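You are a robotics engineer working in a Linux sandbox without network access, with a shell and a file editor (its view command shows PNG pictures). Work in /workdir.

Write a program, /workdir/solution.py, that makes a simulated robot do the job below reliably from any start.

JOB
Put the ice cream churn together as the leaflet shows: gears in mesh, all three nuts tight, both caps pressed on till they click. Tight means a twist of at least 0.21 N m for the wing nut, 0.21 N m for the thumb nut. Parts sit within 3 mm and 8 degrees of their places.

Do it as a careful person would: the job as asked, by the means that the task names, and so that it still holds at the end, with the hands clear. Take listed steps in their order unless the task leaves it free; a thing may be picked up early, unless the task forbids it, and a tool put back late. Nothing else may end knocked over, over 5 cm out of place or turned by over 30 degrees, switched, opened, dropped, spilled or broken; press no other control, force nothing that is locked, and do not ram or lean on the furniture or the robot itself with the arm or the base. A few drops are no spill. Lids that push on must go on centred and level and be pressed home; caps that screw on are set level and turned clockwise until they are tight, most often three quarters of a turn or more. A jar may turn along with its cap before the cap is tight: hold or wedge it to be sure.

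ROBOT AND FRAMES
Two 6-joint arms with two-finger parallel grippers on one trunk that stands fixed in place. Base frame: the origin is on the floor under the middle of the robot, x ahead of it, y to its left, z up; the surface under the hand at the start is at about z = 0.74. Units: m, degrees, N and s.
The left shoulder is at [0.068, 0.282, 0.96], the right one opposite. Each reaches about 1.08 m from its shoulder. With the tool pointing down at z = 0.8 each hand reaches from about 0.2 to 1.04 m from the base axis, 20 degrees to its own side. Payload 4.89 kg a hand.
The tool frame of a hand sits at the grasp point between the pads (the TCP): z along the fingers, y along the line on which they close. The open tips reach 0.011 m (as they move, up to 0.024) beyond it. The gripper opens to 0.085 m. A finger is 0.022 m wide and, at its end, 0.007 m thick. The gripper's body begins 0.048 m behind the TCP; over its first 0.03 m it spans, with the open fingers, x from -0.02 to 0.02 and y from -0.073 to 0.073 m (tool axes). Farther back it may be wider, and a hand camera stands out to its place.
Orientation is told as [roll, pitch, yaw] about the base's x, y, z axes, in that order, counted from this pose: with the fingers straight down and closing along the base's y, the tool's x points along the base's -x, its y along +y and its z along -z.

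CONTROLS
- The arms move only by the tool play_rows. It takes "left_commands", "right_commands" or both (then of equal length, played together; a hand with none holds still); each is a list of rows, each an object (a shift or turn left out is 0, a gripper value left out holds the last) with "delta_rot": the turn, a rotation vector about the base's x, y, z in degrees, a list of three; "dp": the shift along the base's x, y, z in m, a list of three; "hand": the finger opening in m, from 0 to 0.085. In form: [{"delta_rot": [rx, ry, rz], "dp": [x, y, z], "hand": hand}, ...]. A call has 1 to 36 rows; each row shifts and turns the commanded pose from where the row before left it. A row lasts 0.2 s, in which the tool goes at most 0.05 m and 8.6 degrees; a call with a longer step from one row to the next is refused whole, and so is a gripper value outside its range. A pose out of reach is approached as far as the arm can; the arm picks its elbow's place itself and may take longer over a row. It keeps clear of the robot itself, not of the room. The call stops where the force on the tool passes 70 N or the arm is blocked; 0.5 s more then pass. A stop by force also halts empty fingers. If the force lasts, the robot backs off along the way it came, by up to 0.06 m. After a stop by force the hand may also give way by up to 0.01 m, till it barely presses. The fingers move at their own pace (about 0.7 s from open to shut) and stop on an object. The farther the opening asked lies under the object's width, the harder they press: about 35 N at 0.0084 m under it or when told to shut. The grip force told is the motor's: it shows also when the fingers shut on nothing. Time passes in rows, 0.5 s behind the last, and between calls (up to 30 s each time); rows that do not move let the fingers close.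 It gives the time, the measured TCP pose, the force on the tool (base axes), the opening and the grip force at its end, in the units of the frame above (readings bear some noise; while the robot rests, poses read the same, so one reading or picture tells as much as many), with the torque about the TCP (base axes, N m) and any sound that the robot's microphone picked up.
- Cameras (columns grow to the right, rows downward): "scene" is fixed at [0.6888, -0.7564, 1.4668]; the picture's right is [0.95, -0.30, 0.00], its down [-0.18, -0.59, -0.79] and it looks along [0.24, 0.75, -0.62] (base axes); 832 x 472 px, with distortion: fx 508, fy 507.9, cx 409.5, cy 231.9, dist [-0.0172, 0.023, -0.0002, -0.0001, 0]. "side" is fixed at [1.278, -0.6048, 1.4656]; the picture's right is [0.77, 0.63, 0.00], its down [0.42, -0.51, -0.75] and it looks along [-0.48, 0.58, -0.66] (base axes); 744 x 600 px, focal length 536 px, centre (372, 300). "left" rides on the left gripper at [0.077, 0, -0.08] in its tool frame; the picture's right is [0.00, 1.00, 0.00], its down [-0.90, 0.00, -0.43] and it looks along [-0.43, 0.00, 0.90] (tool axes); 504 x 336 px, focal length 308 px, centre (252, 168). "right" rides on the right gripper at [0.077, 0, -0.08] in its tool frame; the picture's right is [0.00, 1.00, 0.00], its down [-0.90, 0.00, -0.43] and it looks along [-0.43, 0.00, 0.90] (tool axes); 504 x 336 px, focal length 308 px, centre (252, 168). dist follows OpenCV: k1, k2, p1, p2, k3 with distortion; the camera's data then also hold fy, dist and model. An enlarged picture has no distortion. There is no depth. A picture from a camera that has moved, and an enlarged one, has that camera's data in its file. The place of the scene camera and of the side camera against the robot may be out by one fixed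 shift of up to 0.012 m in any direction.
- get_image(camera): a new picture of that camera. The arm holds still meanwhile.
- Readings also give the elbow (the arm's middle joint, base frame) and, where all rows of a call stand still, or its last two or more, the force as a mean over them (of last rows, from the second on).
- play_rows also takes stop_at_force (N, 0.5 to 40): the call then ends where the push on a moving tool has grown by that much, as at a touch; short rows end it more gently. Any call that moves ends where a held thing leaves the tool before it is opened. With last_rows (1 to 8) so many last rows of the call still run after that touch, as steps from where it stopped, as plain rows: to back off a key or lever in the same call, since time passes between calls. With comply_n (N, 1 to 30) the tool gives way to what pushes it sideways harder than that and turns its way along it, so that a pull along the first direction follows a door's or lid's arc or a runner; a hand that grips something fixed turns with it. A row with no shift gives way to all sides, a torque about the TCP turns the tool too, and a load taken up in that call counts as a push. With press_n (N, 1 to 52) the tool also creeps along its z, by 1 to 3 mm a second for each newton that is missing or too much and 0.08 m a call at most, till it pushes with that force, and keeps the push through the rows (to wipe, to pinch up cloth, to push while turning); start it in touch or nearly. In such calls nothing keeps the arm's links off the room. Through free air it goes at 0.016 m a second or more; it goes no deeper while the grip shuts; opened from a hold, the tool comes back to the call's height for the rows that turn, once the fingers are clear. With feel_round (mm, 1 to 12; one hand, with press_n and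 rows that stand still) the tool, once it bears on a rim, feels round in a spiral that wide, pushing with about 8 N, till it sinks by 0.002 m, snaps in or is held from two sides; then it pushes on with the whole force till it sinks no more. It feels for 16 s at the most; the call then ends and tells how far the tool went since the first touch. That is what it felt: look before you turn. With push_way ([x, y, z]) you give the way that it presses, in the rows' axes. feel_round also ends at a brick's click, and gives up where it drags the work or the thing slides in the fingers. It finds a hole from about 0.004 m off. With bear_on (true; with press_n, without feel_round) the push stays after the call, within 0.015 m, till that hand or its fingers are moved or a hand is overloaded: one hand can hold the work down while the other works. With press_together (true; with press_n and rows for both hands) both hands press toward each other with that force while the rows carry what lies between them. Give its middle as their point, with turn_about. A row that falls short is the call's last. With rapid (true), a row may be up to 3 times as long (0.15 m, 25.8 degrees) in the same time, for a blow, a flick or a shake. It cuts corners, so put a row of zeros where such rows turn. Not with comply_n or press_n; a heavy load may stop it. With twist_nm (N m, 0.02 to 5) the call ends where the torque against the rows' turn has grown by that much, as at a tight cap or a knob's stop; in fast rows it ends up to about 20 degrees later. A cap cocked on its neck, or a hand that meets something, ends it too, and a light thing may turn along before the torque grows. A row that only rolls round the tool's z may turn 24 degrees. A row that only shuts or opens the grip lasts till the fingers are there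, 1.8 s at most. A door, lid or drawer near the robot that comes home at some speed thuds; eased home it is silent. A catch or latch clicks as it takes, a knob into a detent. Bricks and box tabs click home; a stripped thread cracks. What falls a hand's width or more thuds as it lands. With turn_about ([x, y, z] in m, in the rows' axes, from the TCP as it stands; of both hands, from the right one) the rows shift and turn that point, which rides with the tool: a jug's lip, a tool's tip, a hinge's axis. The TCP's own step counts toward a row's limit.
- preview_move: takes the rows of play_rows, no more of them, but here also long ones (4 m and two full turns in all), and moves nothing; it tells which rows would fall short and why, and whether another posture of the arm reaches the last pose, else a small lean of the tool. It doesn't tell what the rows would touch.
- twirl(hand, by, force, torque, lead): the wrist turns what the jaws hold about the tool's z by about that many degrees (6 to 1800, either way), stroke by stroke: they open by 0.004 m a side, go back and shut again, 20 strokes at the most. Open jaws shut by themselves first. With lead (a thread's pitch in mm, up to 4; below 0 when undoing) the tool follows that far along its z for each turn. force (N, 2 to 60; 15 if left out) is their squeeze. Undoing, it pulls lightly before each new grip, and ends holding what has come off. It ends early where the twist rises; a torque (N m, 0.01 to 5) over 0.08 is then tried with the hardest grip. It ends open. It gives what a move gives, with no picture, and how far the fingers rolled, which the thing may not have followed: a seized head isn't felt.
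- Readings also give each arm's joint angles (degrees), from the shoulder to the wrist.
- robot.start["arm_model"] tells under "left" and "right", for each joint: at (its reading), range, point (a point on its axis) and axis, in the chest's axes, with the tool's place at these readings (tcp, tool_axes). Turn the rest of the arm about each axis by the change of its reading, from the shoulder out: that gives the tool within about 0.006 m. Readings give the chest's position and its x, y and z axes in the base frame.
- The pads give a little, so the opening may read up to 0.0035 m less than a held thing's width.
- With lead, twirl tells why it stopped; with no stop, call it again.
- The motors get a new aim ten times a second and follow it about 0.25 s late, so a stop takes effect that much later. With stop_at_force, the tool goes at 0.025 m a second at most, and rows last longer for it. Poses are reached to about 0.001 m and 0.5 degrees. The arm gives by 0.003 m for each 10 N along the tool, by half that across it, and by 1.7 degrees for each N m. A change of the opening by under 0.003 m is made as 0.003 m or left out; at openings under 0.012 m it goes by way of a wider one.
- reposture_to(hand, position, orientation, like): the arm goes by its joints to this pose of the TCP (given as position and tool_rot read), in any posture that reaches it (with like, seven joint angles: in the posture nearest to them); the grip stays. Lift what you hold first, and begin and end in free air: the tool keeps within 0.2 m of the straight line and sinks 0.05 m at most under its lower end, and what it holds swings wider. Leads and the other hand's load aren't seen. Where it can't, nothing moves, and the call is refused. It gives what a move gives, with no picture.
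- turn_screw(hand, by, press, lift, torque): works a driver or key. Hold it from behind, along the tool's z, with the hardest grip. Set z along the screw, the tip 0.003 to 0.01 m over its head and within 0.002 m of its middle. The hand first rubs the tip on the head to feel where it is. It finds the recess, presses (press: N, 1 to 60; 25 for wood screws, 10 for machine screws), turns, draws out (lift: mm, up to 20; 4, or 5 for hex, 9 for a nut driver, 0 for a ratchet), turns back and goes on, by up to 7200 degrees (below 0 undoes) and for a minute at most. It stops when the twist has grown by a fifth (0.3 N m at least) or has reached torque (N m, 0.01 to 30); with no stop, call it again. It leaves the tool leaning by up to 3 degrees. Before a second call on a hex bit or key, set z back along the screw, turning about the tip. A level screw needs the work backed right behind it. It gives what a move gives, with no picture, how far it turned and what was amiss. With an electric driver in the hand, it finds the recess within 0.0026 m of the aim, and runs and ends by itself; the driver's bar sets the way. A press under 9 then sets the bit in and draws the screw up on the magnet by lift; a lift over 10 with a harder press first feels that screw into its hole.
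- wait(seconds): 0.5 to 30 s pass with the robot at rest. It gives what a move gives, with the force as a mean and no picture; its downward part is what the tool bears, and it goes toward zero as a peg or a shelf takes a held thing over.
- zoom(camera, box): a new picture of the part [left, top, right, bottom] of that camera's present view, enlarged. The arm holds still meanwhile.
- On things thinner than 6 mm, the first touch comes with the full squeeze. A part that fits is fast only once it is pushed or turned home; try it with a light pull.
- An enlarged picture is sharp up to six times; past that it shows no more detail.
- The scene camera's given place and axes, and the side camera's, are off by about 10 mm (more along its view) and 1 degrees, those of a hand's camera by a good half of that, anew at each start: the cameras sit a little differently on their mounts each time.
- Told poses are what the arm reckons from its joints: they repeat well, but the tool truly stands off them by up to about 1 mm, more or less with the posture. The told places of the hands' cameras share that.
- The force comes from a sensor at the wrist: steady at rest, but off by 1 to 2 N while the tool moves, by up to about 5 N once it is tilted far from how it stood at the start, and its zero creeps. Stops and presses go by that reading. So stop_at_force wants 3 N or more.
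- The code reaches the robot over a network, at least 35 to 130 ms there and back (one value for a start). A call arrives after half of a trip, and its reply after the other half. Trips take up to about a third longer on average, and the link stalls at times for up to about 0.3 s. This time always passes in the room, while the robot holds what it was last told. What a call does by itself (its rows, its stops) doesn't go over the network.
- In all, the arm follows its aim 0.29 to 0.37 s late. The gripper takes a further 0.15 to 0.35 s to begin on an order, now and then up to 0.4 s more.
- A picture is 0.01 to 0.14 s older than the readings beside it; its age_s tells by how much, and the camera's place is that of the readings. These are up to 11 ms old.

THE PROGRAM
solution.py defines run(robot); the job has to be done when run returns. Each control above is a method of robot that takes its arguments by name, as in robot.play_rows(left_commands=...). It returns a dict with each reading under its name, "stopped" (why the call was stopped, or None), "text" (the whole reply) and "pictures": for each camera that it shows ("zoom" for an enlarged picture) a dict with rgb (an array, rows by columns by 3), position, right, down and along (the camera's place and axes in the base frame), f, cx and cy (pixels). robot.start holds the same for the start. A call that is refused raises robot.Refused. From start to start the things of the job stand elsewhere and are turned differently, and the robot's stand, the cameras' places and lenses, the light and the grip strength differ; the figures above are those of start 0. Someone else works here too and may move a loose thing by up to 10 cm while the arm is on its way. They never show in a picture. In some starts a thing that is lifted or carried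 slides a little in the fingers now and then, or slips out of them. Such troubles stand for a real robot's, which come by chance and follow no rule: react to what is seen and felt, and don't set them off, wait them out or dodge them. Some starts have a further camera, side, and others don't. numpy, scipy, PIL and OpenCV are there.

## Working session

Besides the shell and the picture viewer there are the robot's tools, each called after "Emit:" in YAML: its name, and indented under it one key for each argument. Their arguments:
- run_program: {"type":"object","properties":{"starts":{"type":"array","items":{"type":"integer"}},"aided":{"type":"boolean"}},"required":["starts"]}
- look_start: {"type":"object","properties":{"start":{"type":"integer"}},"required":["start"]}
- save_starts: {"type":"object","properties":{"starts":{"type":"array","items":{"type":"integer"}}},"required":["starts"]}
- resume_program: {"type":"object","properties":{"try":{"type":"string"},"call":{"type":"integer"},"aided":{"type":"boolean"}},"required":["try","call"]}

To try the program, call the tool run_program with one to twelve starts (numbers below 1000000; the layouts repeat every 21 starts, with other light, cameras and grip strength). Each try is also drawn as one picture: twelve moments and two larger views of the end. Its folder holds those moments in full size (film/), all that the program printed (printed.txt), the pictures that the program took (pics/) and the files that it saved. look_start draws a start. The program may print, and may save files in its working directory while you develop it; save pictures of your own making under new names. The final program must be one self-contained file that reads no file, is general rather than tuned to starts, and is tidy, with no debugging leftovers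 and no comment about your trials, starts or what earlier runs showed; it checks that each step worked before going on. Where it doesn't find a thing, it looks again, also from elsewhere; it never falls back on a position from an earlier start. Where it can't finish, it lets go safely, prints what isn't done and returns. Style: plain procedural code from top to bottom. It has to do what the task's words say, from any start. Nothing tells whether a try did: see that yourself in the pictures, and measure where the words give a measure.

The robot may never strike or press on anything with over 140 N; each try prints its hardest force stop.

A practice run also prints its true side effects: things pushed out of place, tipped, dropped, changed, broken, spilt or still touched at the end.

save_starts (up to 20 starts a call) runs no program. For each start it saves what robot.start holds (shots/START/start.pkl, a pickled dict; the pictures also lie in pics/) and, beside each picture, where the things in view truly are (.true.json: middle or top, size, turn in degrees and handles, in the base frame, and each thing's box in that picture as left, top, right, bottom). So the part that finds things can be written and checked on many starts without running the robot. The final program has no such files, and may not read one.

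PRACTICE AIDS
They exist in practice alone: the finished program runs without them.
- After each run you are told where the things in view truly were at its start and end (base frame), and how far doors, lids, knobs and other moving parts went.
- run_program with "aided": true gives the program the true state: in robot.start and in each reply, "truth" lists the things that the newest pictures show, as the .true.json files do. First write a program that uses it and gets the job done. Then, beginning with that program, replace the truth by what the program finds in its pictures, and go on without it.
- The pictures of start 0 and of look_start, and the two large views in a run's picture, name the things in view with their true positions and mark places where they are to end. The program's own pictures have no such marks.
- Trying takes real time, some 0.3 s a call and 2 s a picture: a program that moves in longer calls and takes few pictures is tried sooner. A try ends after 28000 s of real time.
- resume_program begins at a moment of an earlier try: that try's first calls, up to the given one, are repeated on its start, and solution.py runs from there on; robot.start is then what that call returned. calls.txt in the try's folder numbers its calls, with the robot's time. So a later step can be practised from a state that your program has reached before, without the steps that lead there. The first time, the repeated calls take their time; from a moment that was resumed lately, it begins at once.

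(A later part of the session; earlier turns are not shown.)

```bash
cd /workdir; grep -v "   truth" runs/038_start14/log.txt | sed -n '/fitted slat 2/,/fitted lid/p' | cut -c1-215 | grep -v "^  spot" | head -50; echo; grep -h "pecked lid\|settle3 lid\|TRUTH fitted lid" runs/03[078]*/log.txt | cut -c1-150
```

```text
  fitted slat 2 [-32.4   0.3  30.2] yaw -3.8 lean [0. 0.]
   TRUTH fitted slat 2 off [-0.4  0.2  0.5] tilt 0 yaw -93.0 est [719.4  40.8 769.5] yaw -93.7 lean [0. 0.]
CHECK slat 2 call 284 t 534.0 real 1131
  #290 settle3 dasher 0.81 [718.5   8.6 756.6] yaw -92.3 lean [0. 0.] moved [ 0.3  0.6 -0.3] 0.0
  #294 settle2 lid 0.90 [724.3 237.6 740. ] yaw 0.0 lean [0. 0.] moved [-0.2  0.4 -0.1] 0.0
  #296 settle1 lid 0.89 [724.3 237.5 740. ] yaw 0.0 lean [0. 0.] moved [-0.  -0.1  0. ] 0.0
  #303 slide lid 0.88 [-0.49  0.06  0.48] [-0.01  0.01 -0.  ] op 0.028
   TRUTH take lid off [-0.6  0.3  0.1] tilt 0 yaw -75.0 est [724.5 237.7 740. ] yaw -0.0 lean [-0. -0.]
  #304 took lid left tilt 0 roll -4 op 0.028 N 32.6
  #306 slide lid 0.79 [ 0.44 -0.12 -0.42] [0.03 0.2  0.  ] op 0.028
   TRUTH regard lid off [-0.4  0.6 -0.1] tilt 0 yaw -92.0 est [718.4   8.4 933.2] yaw -17.1 lean [-0.3  0.1]
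  #309 play_ {'stop_at_force': 4} l 573.4 [0.7175, 0.009, 0.9043] [0.4, 0.0, -17.5] F [0.2, -0.1, -0.1] T [-0.01, -0.05, 0.02] op 0.028 32.4 the force
  #311 play_ {'stop_at_force': 4} l 575.7 [0.7172, 0.0088, 0.904] [0.4, 0.0, -17.5] F [0.3, -0.5, 0.4] T [0.06, -0.06, 0.02] op 0.028 32.7 the force
  #315 play_ {'stop_at_force': 4} l 580.0 [0.7187, 0.0083, 0.9037] [0.0, 0.5, -17.1] F [-0.3, 0.1, -0.6] T [-0.02, -0.05, 0.01] op 0.028 32.8 the force
  #318 play_ {'stop_at_force': 4} l 583.2 [0.7183, 0.0094, 0.9042] [0.4, 0.4, -17.1] F [-0.8, -0.2, -1.1] T [-0.05, -0.03, 0.03] op 0.028 32.7 the force
  #322 play_ {'stop_at_force': 4} l 587.5 [0.7177, 0.0084, 0.9031] [0.5, -0.3, -17.1] F [0.8, -0.2, 0.8] T [0.02, -0.05, 0.02] op 0.028 32.6 the force
  pecked lid [ 0.1 -0.2  3.4] yaw 0.1 lean [ 0.3 -0.4] calls 16
  #330 settle3 lid 0.89 [717.5   8.8 868.8] yaw -17.2 lean [1.7 4.1] moved [-1.   0.2  4.2] 0.0
Trouble: the lid does not sit in its place
  guesses large gear [(1049, -85, 749, 180), (1027, -72, 749, 180), (1109, -545, 749, 0), (1049, -224, 749, 180), (851, 427, 749, 0)] 75s
  #362 lie large gear 0.80 [1063.  -88.  750.] lean 0 from [1049.  -85.  749.] 180 5s
  #369 settle3 lid 0.88 [717.4   8.9 868.8] yaw -17.0 lean [1.7 4.1] moved [-0.5  0.9  3.4] 0.0
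  #373 settle2 lid 0.58 [718.7   8.2 868.7] yaw -17.0 lean [0. 0.] moved [ 1.2 -0.7 -0.1] 0.0
  #375 settle1 lid 0.60 [719.    8.  868.7] yaw -17.0 lean [0. 0.] moved [ 0.3 -0.2  0. ] 0.0
  #382 slide lid 0.86 [0.49 0.14 0.01] [-0.09  3.73  0.01] op 0.028
   TRUTH take lid off [-0.9  0.9 -0.5] tilt 5 yaw -92.0 est [718.8   8.1 868.7] yaw -17.0 lean [0. 0.]
  #383 took lid left tilt 0 roll -5 op 0.028 N 33.2
  #385 play_ {'stop_at_force': 4} l 716.7 [0.6857, 0.2502, 0.7751] [-0.3, 0.0, -1.8] F [-0.9, -0.2, 0.9] T [0.01, -0.14, 0.02] op 0.028 32.2 the force
  #394 settle3 dasher 0.84 [718.7   8.5 756.8] yaw -92.2 lean [0. 0.] moved [ 0.7  0.6 -0.6] 0.0
  #398 settle2 lid 0.83 [685.  249.9 740.4] yaw -2.0 lean [0. 0.] moved [-0.3 -0.1 -0.2] 0.0
  #400 settle1 lid 0.89 [684.9 249.9 740.4] yaw -2.0 lean [0. 0.] moved [-0.1  0.   0. ] 0.0
  #405 slide lid 0.82 [-0.19  0.02  0.18] [ 0.    0.11 -0.  ] op 0.028
   TRUTH take lid off [-0.2 -0.  -0.2] tilt 0 yaw -77.0 est [685.2 250.  740.4] yaw -2.0 lean [-0.  0.]
  #406 took lid left tilt 0 roll -1 op 0.028 N 32.3
  #408 slide lid 0.82 [ 0.17 -0.06  2.87] [0.01 0.07 0.  ] op 0.028
  SLID lid [-0.3 -0.1 -2.7] yaw -0.0 lean [-0. -0.]
   TRUTH regard lid off [ 1.   0.5 -0.2] tilt 0 yaw -91.0 est [717.9   7.5 930.3] yaw -17.1 lean [-0.2  0.1]
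  #410 play_ {'stop_at_force': 4} l 757.8 [0.7183, 0.0086, 0.9031] [-0.2, 0.1, -17.0] F [-0.6, -0.1, -4.4] T [0.01, -0.08, 0.03] op 0.028 32.7 the force
  pecked lid [-0.2 -0.2  0.4] yaw 0.1 lean [-0.1  0.2] calls 2
  #418 settle3 lid 0.89 [718.3   8.2 864.6] yaw -17.1 lean [-0.3 -0.1] moved [-0.4 -0.3 -0.1] 0.0
  fitted lid [  0.8  -1.3 124.5] yaw 72.6 lean [0. 0.]

  pecked lid [0.3 0.5 0.4] yaw -0.2 lean [-0.2  0. ] calls 4
  #318 settle3 lid 0.85 [719.3   8.4 865.5] yaw -15.2 lean [-0.5  0. ] moved [-0.2  0.1  1. ] 0.0
   TRUTH fitted lid off [-0.3  0.6 -0.3] tilt 0 yaw -120.0 est [719.3   8.4 865.5] yaw -15.2 lean [0. 0.]
  pecked lid [-1.   0.  -0.6] yaw 0.2 lean [0.1 0.2] calls 8
  #269 settle3 lid 0.92 [719.4   7.3 864.4] yaw -28.7 lean [-0.9 -0.1] moved [-0.7  0.6  0.3] 0.0
   TRUTH fitted lid off [0.5 0.7 0.8] tilt 1 yaw -134.0 est [719.4   7.3 864.4] yaw -28.7 lean [0. 0.]
  pecked lid [0.8 0.8 1.8] yaw 0.2 lean [ 0.3 -0.1] calls 15
  #324 settle3 lid 0.89 [718.9  10.1 866.7] yaw -27.5 lean [1.3 1.9] moved [-0.3  0.6  1.9] 0.0
   TRUTH fitted lid off [ 1.1 -0.1 -0.6] tilt 3 yaw -126.0 est [718.9  10.1 866.7] yaw -27.5 lean [0. 0.]
  pecked lid [0.2 0.3 0.5] yaw 0.0 lean [-0.5 -0. ] calls 4
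  #291 settle3 lid 0.83 [720.5  11.  867. ] yaw -29.3 lean [-0.4  0.1] moved [-0.5  0.9  0.8] 0.0
   TRUTH fitted lid off [-0.5  0.  -0.8] tilt 0 yaw -148.0 est [720.5  11.  867. ] yaw -29.3 lean [0. 0.]
  pecked lid [ 0.4 -0.4 -0.2] yaw -0.1 lean [-0.  -0.1] calls 2
  #262 settle3 lid 0.85 [722.    6.9 864.9] yaw -15.5 lean [-0.4  0.1] moved [-0.2 -0.2  0.2] 0.0
   TRUTH fitted lid off [-0.   0.1 -0.8] tilt 0 yaw -100.0 est [722.    6.9 864.9] yaw -15.5 lean [0. 0.]
  pecked lid [ 0.5  0.3 -0. ] yaw -0.1 lean [-0.1 -0.1] calls 4
  #316 settle3 lid 0.85 [721.3  10.1 864.6] yaw -29.1 lean [-0.2 -0.4] moved [ 0.1  0.3 -0.4] -0.0
   TRUTH fitted lid off [-0.3 -0.1 -0.5] tilt 0 yaw -142.0 est [721.3  10.1 864.6] yaw -29.1 lean [0. 0.]
  pecked lid [ 1.  -0.1 -0.4] yaw -0.0 lean [-0.2 -0.2] calls 21
  #282 settle3 lid 0.90 [720.3  10.2 866.3] yaw -15.5 lean [0.4 1.6] moved [-0.9 -0.2  0.6] -0.0
   TRUTH fitted lid off [ 0.7  0.8 -0.2] tilt 2 yaw -105.0 est [720.3  10.2 866.3] yaw -15.5 lean [0. 0.]
  pecked lid [-0.3 -0.3  0.4] yaw 0.0 lean [ 0.1 -0.1] calls 3
  #356 settle3 lid 0.78 [721.1   8.9 864.3] yaw -15.8 lean [0. 0.] moved [-0.5 -0.9  0.4] 0.0
   TRUTH fitted lid off [-0.2  0.1 -0.2] tilt 0 yaw -91.0 est [721.1   8.9 864.3] yaw -15.8 lean [0. 0.]
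  pecked lid [0.3 0.7 0.1] yaw -0.3 lean [-0.1 -0.1] calls 14
  #273 settle3 lid 0.90 [720.6   7.8 865. ] yaw 13.4 lean [-1.6  0.1] moved [0.1 0.1 0.8] -0.0
   TRUTH fitted lid off [0.3 0.1 0.1] tilt 1 yaw -57.0 est [720.6   7.8 865. ] yaw 13.4 lean [0. 0.]
  pecked lid [-1.3  1.   0.3] yaw 0.1 lean [ 0.3 -0. ] calls 22
  #279 settle3 lid 0.83 [718.6   8.5 865.2] yaw -15.2 lean [-0.8 -0.3] moved [-1.2  0.6  1. ] 0.0
   TRUTH fitted lid off [ 0.3 -0.5 -0.1] tilt 1 yaw -101.0 est [718.6   8.5 865.2] yaw -15.2 lean [0. 0.]
  pecked lid [0.2 0.2 1.3] yaw -0.3 lean [ 0.  -0.2] calls 2
  #336 settle3 lid 0.80 [719.7   8.6 867.3] yaw -1.9 lean [1.5 3.5] moved [-2.   0.8  1.9] 0.0
   TRUTH fitted lid off [ 1.2 -0.6 -0.1] tilt 4 yaw -115.0 est [719.7   8.6 867.3] yaw -1.9 lean [0. 0.]
  pecked lid [-0.1 -0.   0.3] yaw 0.0 lean [ 0.1 -0.1] calls 5
  #270 settle3 lid 0.86 [723.5  18.1 865.3] yaw -24.6 lean [-0.6 -1.1] moved [0.2 0.2 0.8] 0.0
   TRUTH fitted lid off [ 0.5 -0.1 -0.2] tilt 1 yaw -116.0 est [723.5  18.1 865.3] yaw -24.6 lean [0. 0.]
  pecked lid [-0.8 -0.4  0.1] yaw 0.4 lean [0.2 0. ] calls 15
  #302 settle3 lid 0.81 [719.8   8.3 865.8] yaw -15.0 lean [-0.1 -0.7] moved [-0.7 -0.   1.3] -0.0
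   TRUTH fitted lid off [ 1.1  0.7 -0.6] tilt 1 yaw -107.0 est [719.8   8.3 865.8] yaw -15.0 lean [0. 0.]
  pecked lid [ 1. -0. -0.] yaw -0.1 lean [-0.1 -0.2] calls 4
  #366 settle3 lid 0.85 [718.2   7.7 865.5] yaw -23.8 lean [-0.6 -0.2] moved [-0.2 -0.1  0.5] 0.0
   TRUTH fitted lid off [-0.2  0.3 -0.3] tilt 0 yaw -129.0 est [718.2   7.7 865.5] yaw -23.8 lean [0. 0.]
  pecked lid [ 0.1 -0.2  3.4] yaw 0.1 lean [ 0.3 -0.4] calls 16
  #330 settle3 lid 0.89 [717.5   8.8 868.8] yaw -17.2 lean [1.7 4.1] moved [-1.   0.2  4.2] 0.0
  #369 settle3 lid 0.88 [717.4   8.9 868.8] yaw -17.0 lean [1.7 4.1] moved [-0.5  0.9  3.4] 0.0
  pecked lid [-0.2 -0.2  0.4] yaw 0.1 lean [-0.1  0.2] calls 2
  #418 settle3 lid 0.89 [718.3   8.2 864.6] yaw -17.1 lean [-0.3 -0.1] moved [-0.4 -0.3 -0.1] 0.0
   TRUTH fitted lid off [ 0.7  0.8 -0.5] tilt 0 yaw -91.0 est [718.3   8.2 864.6] yaw -17.1 lean [0. 0.]
  pecked lid [1.1 0.1 0. ] yaw 0.0 lean [-0.1 -0.1] calls 23
  #308 settle3 lid 0.88 [720.9  10.1 865.6] yaw -16.2 lean [0.4 1.1] moved [ 0.4 -0.1  0.7] 0.0
   TRUTH fitted lid off [ 0.1 -0.1 -0.4] tilt 1 yaw -103.0 est [720.9  10.1 865.6] yaw -16.2 lean [0. 0.]
  pecked lid [1.3 0.1 0.1] yaw 0.2 lean [-0.  0.] calls 21
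  #303 settle3 lid 0.88 [722.3  12.4 867. ] yaw -28.6 lean [0.5 1.4] moved [ 0.  -0.5  1.1] -0.0
   TRUTH fitted lid off [ 0.7 -0.4 -1.8] tilt 2 yaw -106.0 est [722.3  12.4 867. ] yaw -28.6 lean [0. 0.]
  pecked lid [ 0.1  0.  -0. ] yaw -0.1 lean [-0. -0.] calls 4
  #282 settle3 lid 0.90 [720.7   8.5 864.7] yaw -16.2 lean [-0.3 -0.2] moved [ 0.1  0.  -0.2] 0.0
   TRUTH fitted lid off [ 0.3  0.5 -0.6] tilt 0 yaw -112.0 est [720.7   8.5 864.7] yaw -16.2 lean [0. 0.]
  pecked lid [0.9 0.2 2.3] yaw 0.2 lean [0.2 0.3] calls 24
  #495 settle3 lid 0.90 [721.4  12.  866.3] yaw -14.5 lean [ 0.8 -2. ] moved [1.  0.3 1.2] -0.0
   TRUTH fitted lid off [-0.4 -0.  -0.2] tilt 2 yaw -133.0 est [721.4  12.  866.3] yaw -14.5 lean [0. 0.]
  pecked lid [-0.3  1.9  4.2] yaw -0.1 lean [ 0.1 -0.2] calls 67
  #345 settle3 lid 0.85 [720.7   8.5 867.8] yaw -15.9 lean [2.5 1.1] moved [-0.   0.5  2.7] 0.0
  #377 settle3 lid 0.85 [720.6   8.6 867.9] yaw -15.8 lean [2.4 1. ] moved [-0.3  0.4  2.3] 0.0
  #451 settle3 lid 0.31 [713.3  16.9 867. ] yaw -15.1 lean [ 1.3 -1.2] moved [-5.4  5.2  2.2] -0.0
  pecked lid [ 0.   1.9 44.9] yaw -0.1 lean [0.  0.4] calls 65
  pecked lid [-2.   0.6 43.4] yaw 0.1 lean [ 0. -0.] calls 67
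```

```bash
cd /workdir; ls; wc -l src/*
```

```text
X0.pkl
XS.pkl
__pycache__
a.txt
cal0.py
cal1.py
col.py
dbg.py
dev.py
e.py
ed.py
exp.py
geo0.pkl
geo1.pkl
m3.py
m4.py
m5.py
meas1.py
meas2.py
mk.sh
mon.txt
mont.py
p1.py
p10.py
p11.py
p2.py
p3.py
p4.py
p5.py
p6.py
p7.py
p8.py
p9.py
pics
runs
see.py
shots
solution.py
src
src_028
src_030
src_036
src_037
src_038
src_old
start0
summ.py
summ2.py
summ3.py
t1.py
t10.py
t11.py
t12.py
t13.py
t13b.py
t14.py
t15.py
t16.py
t17.py
t18.py
t19.py
t2.py
t20.py
t21.py
t22.py
t23.py
t24.py
t25.py
t3.py
t4.py
t5.py
t6.py
t7.py
t8.py
t9.py
v
xl.py
xlib.py
   247 src/10_geometry.py
   164 src/20_shapes.py
   200 src/30_fit.py
   127 src/35_detect.py
   175 src/40_motion.py
   184 src/50_world.py
   355 src/60_look.py
   291 src/70_handle.py
   375 src/80_steps.py
  2118 total
```

```bash
cd /workdir; cat src/80_steps.py
```

```text
# ---------------------------------------------------------------- making room, and drawing the tub within reach

SITE = (0.72, 0.01)


def site_pose():
    return upright(*SITE, pose_of("tub")[2, 3], -90)


def free_place(hand, name):
    """The nearest place on the bare bench with room all round and off the tub's way."""
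    here, places, best = pose_of(name), scenery(name), (np.inf, None)
    for x in np.arange(0.66, 0.92, 0.025):
        for y in SIDE[hand] * np.arange(0.15, 0.56, 0.025):
            for yaw in (0, 90) if SIZES[kind_of(name)] > 0.08 else (yaw_of(here),):
                pose = upright(x, y, now["table"][hand], yaw)
                floor = body_of(name, pose) * (1, 1, 0) + pose[2, 3] * UP
                if (floor[:, 0].min() > BENCH[0][0] + 0.015 and np.abs(floor[:, 1]).max() < BENCH[1][1]
                        and segment_distance(floor, pose_of("tub")[:3, 3], site_pose()[:3, 3]).min() > 0.19):
                    bare, seen = colour_hits(now["views"], "pale", floor).sum(0)
                    cost = gap(pose[:3, 3], here[:3, 3]) + 20 * (0.05 - part_room(name, pose, places)) - bare / (seen + 1)
                    best = min(best, (cost, pose), key=lambda entry: entry[0])
    if best[1] is None:
        raise Trouble("there is no free place for the " + name)
    return best[1]


def ways_up(hand, name):
    """Goals for a fallen part: as nearly upright as the hand can turn it, else lying with its top toward the arm."""
    pose, spot, lean = pose_of(name), free_place(hand, name)[:3, 3], lean_of(pose_of(name))
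    alike = [pose, pose @ END_FOR_END] if kind_of(name) == "slat" else equivalents(name, pose, 45) if lean > 170 else [pose]
    aims = [aim for aim in ((0,) if name in IN_STAND else (0, 20, 72)) if 44 < lean - aim < 113]
    for aim in aims + [lean]:
        plans = []
        for lie in alike:
            now["parts"][name] = lie
            tipped = turned(lie, (aim - lean_of(lie)) * hinge_of(lie)) if aim != lean else lie
            inward = bearing(now["shoulder"][hand] - spot) - bearing(tipped[:3, 2])
            goals = [laid(name, turned(tipped, (0, 0, inward + yaw)), spot) for yaw in span(30 if aim == lean else 180, 30)]
            if aim == 0 and name in IN_STAND:
                goals = equivalents(name, pose_of("stand") @ frame(IN_STAND[name]))
            plans.append((plan_grasp(hand, name, goals, 0.02, scenery(name))[0], lie, goals))
        cost, now["parts"][name], goals = min(plans, key=lambda entry: entry[0])
        if cost < np.inf:
            return goals
    raise lost(name, "there is no room to take the " + name)


def set_aside(name):
    """Take a part to a free place, or back to the stand."""
    hand, was_fallen = nearer_hand(name) if name != "frame" else "right", fallen(name)
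    if name in IN_STAND:
        confirm(look_round(hand, "stand", (-100, 0, 100)), "stand", 0.006)
    if was_fallen:
        goals = ways_up(hand, name)
    else:
        goals = equivalents(name, pose_of("stand") @ frame(IN_STAND[name]) if name in IN_STAND else free_place(hand, name))
    goal = take(hand, name, goals, 0.02)
    if name in IN_STAND and not toppled(goal):
        lower(hand, goal, 0.018)
        now["stowed"].add(name)
    else:
        put_down(hand, goal)
    let_go(hand)
    if was_fallen and name not in now["stowed"]:
        spot = np.append(middle_of(name)[:2], now["table"][hand])
        if inspect(name, laid(name, pose_of(name), spot)) < 0.45:
            raise lost(name, "the " + name + " did not stay where it was set down")


def in_the_way(name):
    """Whether a part lies on the tub's way to the site, or could hardly be taken once the churn stands there."""
    start, site = pose_of("tub"), site_pose()
    way = [nudged(start, share * np.append((site - start)[:3, 3], turn_between(start, site))) for share in np.linspace(0, 1, 12)]
    if min(part_room(name, pose_of(name), {"tub": pose}) for pose in way[1:]) < 0.012:
        return True
    places = dict(scenery(name), tub=site, frame=site @ frame((0, 0, 0.15)))
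    return (name != "frame" and gap(pose_of(name)[:3, 3], SITE) < 0.22
            and plan_grasp(nearer_hand(name), name, [pose_of(name)], 0.02, places)[0] > 3)


def draw_tub():
    """Slide the tub by its wall to the site, where both hands can work straight above it."""
    hand = min(free_hands(), key=lambda hand: plan_grasp(hand, "tub", [site_pose()], 0.02, scenery(*with_load("tub")))[0])
    seize(hand, "tub", [site_pose()], 0.02)
    hold = inverse(now["tool"][hand]) @ pose_of("tub")
    stopped = go(hand, site_pose() @ inverse(hold), step=0.01, angle=2, stop_at_force=15)
    put_in_place("tub", now["tool"][hand] @ hold)
    set_jaws(hand, opening_for("tub"))
    move(hand, raised(hand, now["aim"][hand], now["aim"][hand][2, 3] + 0.05))
    if stopped:
        raise Trouble("the tub met something on its way")
    confirm(look_round(hand, "tub", (-70, 70)), "tub", 0.012)


def make_room():
    """Bring the tub to the site, if it is not there, after clearing its way."""
    if gap(pose_of("tub")[:3, 3], SITE) > 0.04 and "large gear" not in now["fitted"]:
        for name in SEATS:
            if name in LOOSE and name in now["parts"] and name not in now["lost"] and not on_churn(name) and in_the_way(name):
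                set_aside(name)
        draw_tub()


# ---------------------------------------------------------------- fitting the parts

# part: what it sits on, its place there, how far above that it rests until it is screwed or pressed home, how far it is
# lowered into place, and the features (x, y, z, radius) of what it sits on to aim by (all mm); in the leaflet's order
STUDS = ((110, 0, 167, 13), (-110, 0, 167, 13))
SEATS = {
    "can": ("tub", (0, 0, 12.5), 0, 130, ()),
    "dasher": ("can", (0, 0, 4), 0, 125, ()),
    "slat 1": ("dasher", (32, 0, 12.5), 0, 68, ()),
    "slat 2": ("dasher", (-32, 0, 12.5), 0, 68, ()),
    "lid": ("dasher", (0, 0, 108), 0, 64, ((0, 0, 160, 20),)),
    "frame": ("tub", (0, 0, 150), 0, 39, STUDS),
    "wing nut 1": ("tub", (-110, 0, 160), 6.5, 6, STUDS[1:]),
    "wing nut 2": ("tub", (110, 0, 160), 6.5, 6, STUDS[:1]),
    "large gear": ("dasher", (0, 0, 143.5), 0, 29, ((0, 0, 158, 20),)),
    "small gear": ("frame", (50, 0, 10), 0, 32, ((50, 0, 30, 20),)),
    "shaft cap": ("dasher", (0, 0, 161.8), 1.5, 9, ((0, 0, 166, 13),)),
    "crank": ("small gear", (0, 0, 36.3), 0, 21, ((0, 0, 46, 22),)),
    "thumb nut": ("small gear", (0, 0, 46.3), 5.5, 6, ((0, 0, 52, 13),)),
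    "grip": ("crank", (66, 0, 9), 0, 48, ((66, 0, 45, 18),)),
    "grip cap": ("crank", (66, 0, 46), 1.5, 9, ((66, 0, 52, 13),)),
}
CRANK_YAW = -78.0
THREAD_PITCH = 0.001
STROKE_END = 145
TIGHT = 0.21
CAP_HEIGHT = 0.0139
PRESS = 50


def seat_of(name):
    """Where a part is to end, by the known pose of what it sits on."""
    base, place = SEATS[name][:2]
    yaw, churn = yaw_of(pose_of(base)), yaw_of(pose_of("tub"))
    if name == "dasher":
        yaw = churn
    elif name == "small gear":
        yaw = churn + 11.25 - 1.5 * wrap(yaw_of(pose_of("large gear")) - churn, 15)
    elif name == "crank":
        yaw = churn + CRANK_YAW + wrap(yaw - churn - CRANK_YAW, 90)
    return upright(*apply(pose_of(base), np.array(place) * MM), yaw)


def bring(hand, name):
    """Look at a part's seat, fetch the part and set it there."""
    base, _, rests, depth, features = SEATS[name]
    shows_yaw = len(features) != 1 or base not in ("tub", "dasher")
    confirm(look_round(hand, base, (-100, 0, 100), features), base, 0.004,
            rises=span(0.0015, 0.0015), height=0.001, turn=10.0 * shows_yaw)
    seat = seat_of(name)
    resting = shifted(seat, rests * MM * UP)
    goals = [turned(resting, (0, 0, yaw)) for yaw in ALL_ROUND] if "nut" in name else equivalents(name, resting)
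    now["seat"] = seat[:3, 3]
    lower(hand, take(hand, name, goals, depth * MM), depth * MM)


def at_seat(name):
    return on_churn(name) and gap(pose_of(name)[:3, 3], seat_of(name)[:3, 3]) < 0.012


def in_place(hand, name, slack=0.0):
    """Look at a part on the churn. Returns whether it sits level on its seat, at most by slack too high."""
    now["parts"][name] = upright(*now["seat"], yaw_of(pose_of(name)))
    views = look_round(hand, name, (-100, 0, 100))
    pose, support = settle(views, name, 0.004, np.arange(5) * 0.003, 0.002, 2.0, 20.0)
    if support < SEEN:
        raise lost(name, "the " + name + " can't be seen in its place")
    now["parts"][name] = upright(*pose[:3, 3], yaw_of(pose))
    return gap(pose[:3, 3], now["seat"]) < 0.004 and pose[2, 3] < now["seat"][2] + 0.002 + slack and lean_of(pose) < 4


def regrip(hand, name):
    """Grip a nut on its stud anew, with the wrist turned as far back as it goes."""
    tools = [pose_of(name) @ grasp for grasp in grasps(name, 0)]
    tool = min(tools, key=lambda tool: (stretch(hand, tool)[1] + 155) % 360)
    if np.linalg.norm((tool - now["aim"][hand])[:3, 3]) > 0.02:
        travel(hand, shifted(tool, 0.02 * UP), 0.042)
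    level = min(tools, key=lambda tool: np.linalg.norm(turn_between(now["aim"][hand], tool)))
    if play(hand, between(hand, now["aim"][hand], level) + between(hand, level, tool, angle=21)):
        raise Trouble("the hand met something at the " + name)
    trim(hand, tool, 0.0005, 2)
    idle = now["torque"][hand][2]
    shut_on(hand, name)
    now["held"][hand] = (name, inverse(tool) @ pose_of(name))
    return idle


def stroke(hand, name, pace):
    """Turn the held nut clockwise as far as the wrist goes, following its thread. Returns whether the twist rose."""
    nut, cloud, tools = now["aim"][hand] @ now["held"][hand][1], cloud_of(scenery(name)), []
    loose, sweep, angle = max(0.0, nut[2, 3] - now["seat"][2]), STROKE_END - stretch(hand, now["aim"][hand])[1], 0
    while angle < sweep:
        angle += pace if loose - angle / 360 * THREAD_PITCH > 0.0012 else 7
        tool = tool_for(hand, nudged(nut, [0, 0, -min(loose, angle / 360 * THREAD_PITCH), 0, 0, -min(angle, sweep)]))
        if not reachable(hand, tool) or hand_room(hand, tool, width_of(name), cloud) < 0:
            break
        tools.append(tool)
    return bool(tools and play(hand, tools, twist_nm=0.16))


def tighten(hand, idle):
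    """Turn the held nut on in small steps, till the twist is well over tight or grows no more. Returns whether it is tight."""
    twists, most = [], 0.0
    while len(twists) < 26 and reachable(hand, turned(now["aim"][hand], (0, 0, -1.5))):
        play(hand, [turned(now["aim"][hand], (0, 0, -1.5))] * 2)
        twists.append(now["torque"][hand][2] - idle)
        most = max(most, np.sum(twists[-4:]) / 4)
        if most > (1.55 if len(twists) < 18 else 1.35) * TIGHT or len(twists) >= 8 and most < 0.35 * TIGHT:
            break
    print('  twists',np.round(twists,2),'idle',round(idle,3))
    return most > (1.2 if len(twists) == 26 else 1.35) * TIGHT


def screw_down(hand, name):
    """Turn a nut clockwise, with one new grip after another, until it is tight."""
    idle = [now["torque"][hand][2]]
    for _ in range(22):
        pace = 8 if hand in now["held"] else 20
        if hand not in now["held"]:
            idle.append(regrip(hand, name))
        if stroke(hand, name, pace) and tighten(hand, np.mean(idle)):
            return let_go(hand)
        nut = now["aim"][hand] @ now["held"][hand][1]
        loosen(hand, 0.042)
        now["parts"][name] = upright(*now["seat"][:2], nut[2, 3], yaw_of(nut))
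    raise Trouble("the " + name + " does not get tight")


def press_home(hand, name):
    """Press a cap with the shut finger tips, and once more if it does not click."""
    for _ in range(2):
        touch(hand, name, now["seat"] + CAP_HEIGHT * UP, 0.008)
        play(hand, [now["aim"][hand]] * 10, press_n=PRESS)
        clicked = "heard" in now["reply"]["text"]
        move(hand, shifted(now["tool"][hand], 0.03 * UP), step=0.005)
        if clicked:
            break


def steady_crank():
    """Pinch the crank's pin from the side with the left hand, so that the crank stays level and does not turn."""
    tool = pose_of("crank") @ tool_pose((0.066, 0, 0.028), 148, 65) @ frame((0, 0, -0.012))
    before = shifted(tool, -0.05 * tool[:3, 2])
    move("left", raised("left", shifted(before, (-0.05, 0.15, 0)), 1.05), before, opening=0.03)
    now["parts"]["gripper"] = tool
    if go("left", tool, stop_at_force=6) or abs(set_jaws("left", 0.0) - 0.008) > 0.003:
        release_crank()
        raise Trouble("the hand missed the crank's pin")


def release_crank():
    del now["parts"]["gripper"]
    set_jaws("left", 0.03)
    before = shifted(now["aim"]["left"], -0.06 * now["aim"]["left"][:3, 2])
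    move("left", before, raised("left", shifted(before, (-0.05, 0.15, 0)), 1.05))
    park("left")


def fit(name):
    """Bring a part to its seat, make it fast there and check it."""
    make_room()
    if name in now["lost"] or name not in now["parts"]:
        raise Trouble("the " + name + " can't be found")
    for _ in range(4):
        if fallen(name):
            set_aside(name)
    if fallen(name):
        raise lost(name, "the " + name + " does not stand up")
    hand = "right" if name in ("crank", "thumb nut") else nearer_hand(name)
    if at_seat(name) and not in_place(hand, name, SEATS[name][2] * MM):
        if name == "crank" and "gripper" in now["parts"]:
            release_crank()
        set_aside(name)
    if not at_seat(name):
        bring(hand, name)
        if name == "crank":
            swing = wrap(yaw_of(pose_of("tub")) + CRANK_YAW - yaw_of(pose_of(name)))
            move(hand, turned(now["aim"][hand], (0, 0, swing), now["seat"]), angle=2)
            steady_crank()
    if "nut" in name:
        screw_down(hand, name)
    if hand in now["held"]:
        let_go(hand)
    if "cap" in name:
        press_home(hand, name)
    if not in_place(hand, name):
        raise Trouble("the " + name + " does not sit in its place")
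    now["fitted"].append(name)
    if name == "thumb nut":
        release_crank()


def get_bearings():
    """Find the parts, and calibrate both hands' cameras."""
    survey()
    now["parts"].clear()
    for name in ("tub", "frame"):
        pose = locate(name)[1]
        if pose is None:
            raise Trouble("the " + name + " can't be found")
        put_in_place(name, pose)
    for hand in SIDE:
        calibrate(hand)
    take_stock()


# ---------------------------------------------------------------- the whole job

def put_back(hand):
    """Set the held part down where it was taken from; a nut on its stud stays there."""
    name = now["held"][hand][0]
    set_jaws(hand, 0.0)
    check_grip(hand)
    if not ("nut" in name and np.linalg.norm(pose_of(name)[:3, 3] - now["seat"]) < 0.008):
        origin = now["parts"][name]
        travel(hand, tool_for(hand, shifted(origin, 0.025 * UP)))
        try:
            regard(hand)
            peck(hand, origin, 0.025, 0)
        except Trouble:
            check_grip(hand)
            go(hand, tool_for(hand, shifted(origin, -0.02 * UP)), stop_at_force=4)
    let_go(hand)


def empty_hands():
    for hand in list(now["held"]):
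        try:
            put_back(hand)
        except Trouble as trouble:
            print("Trouble:", trouble)


def refit(name):
    """After trouble with a part: empty the hands, look at the bench anew, and fit the part."""
    empty_hands()
    survey()
    take_stock()
    fit(name)


def withdraw():
    empty_hands()
    if "gripper" in now["parts"]:
        release_crank()
    for hand in SIDE:
        park(hand)


def attempt(step, remedy, *names):
    """Do a step, and its remedy a few times over where it fails. Returns whether it got done."""
    for action in [step] + [remedy] * 7:
        try:
            action(*names)
            return True
        except (Trouble, now["robot"].Refused) as trouble:
            print("Trouble:", trouble)
    return False


def run(robot):
    wake(robot)
    if attempt(get_bearings, get_bearings):
        for name in SEATS:
            if not attempt(fit, refit, name):
                break
    attempt(withdraw, withdraw)
    left = [name for name in SEATS if name not in now["fitted"]]
    print("Not done: " + ", ".join(left) if left else "The churn is put together.")
```

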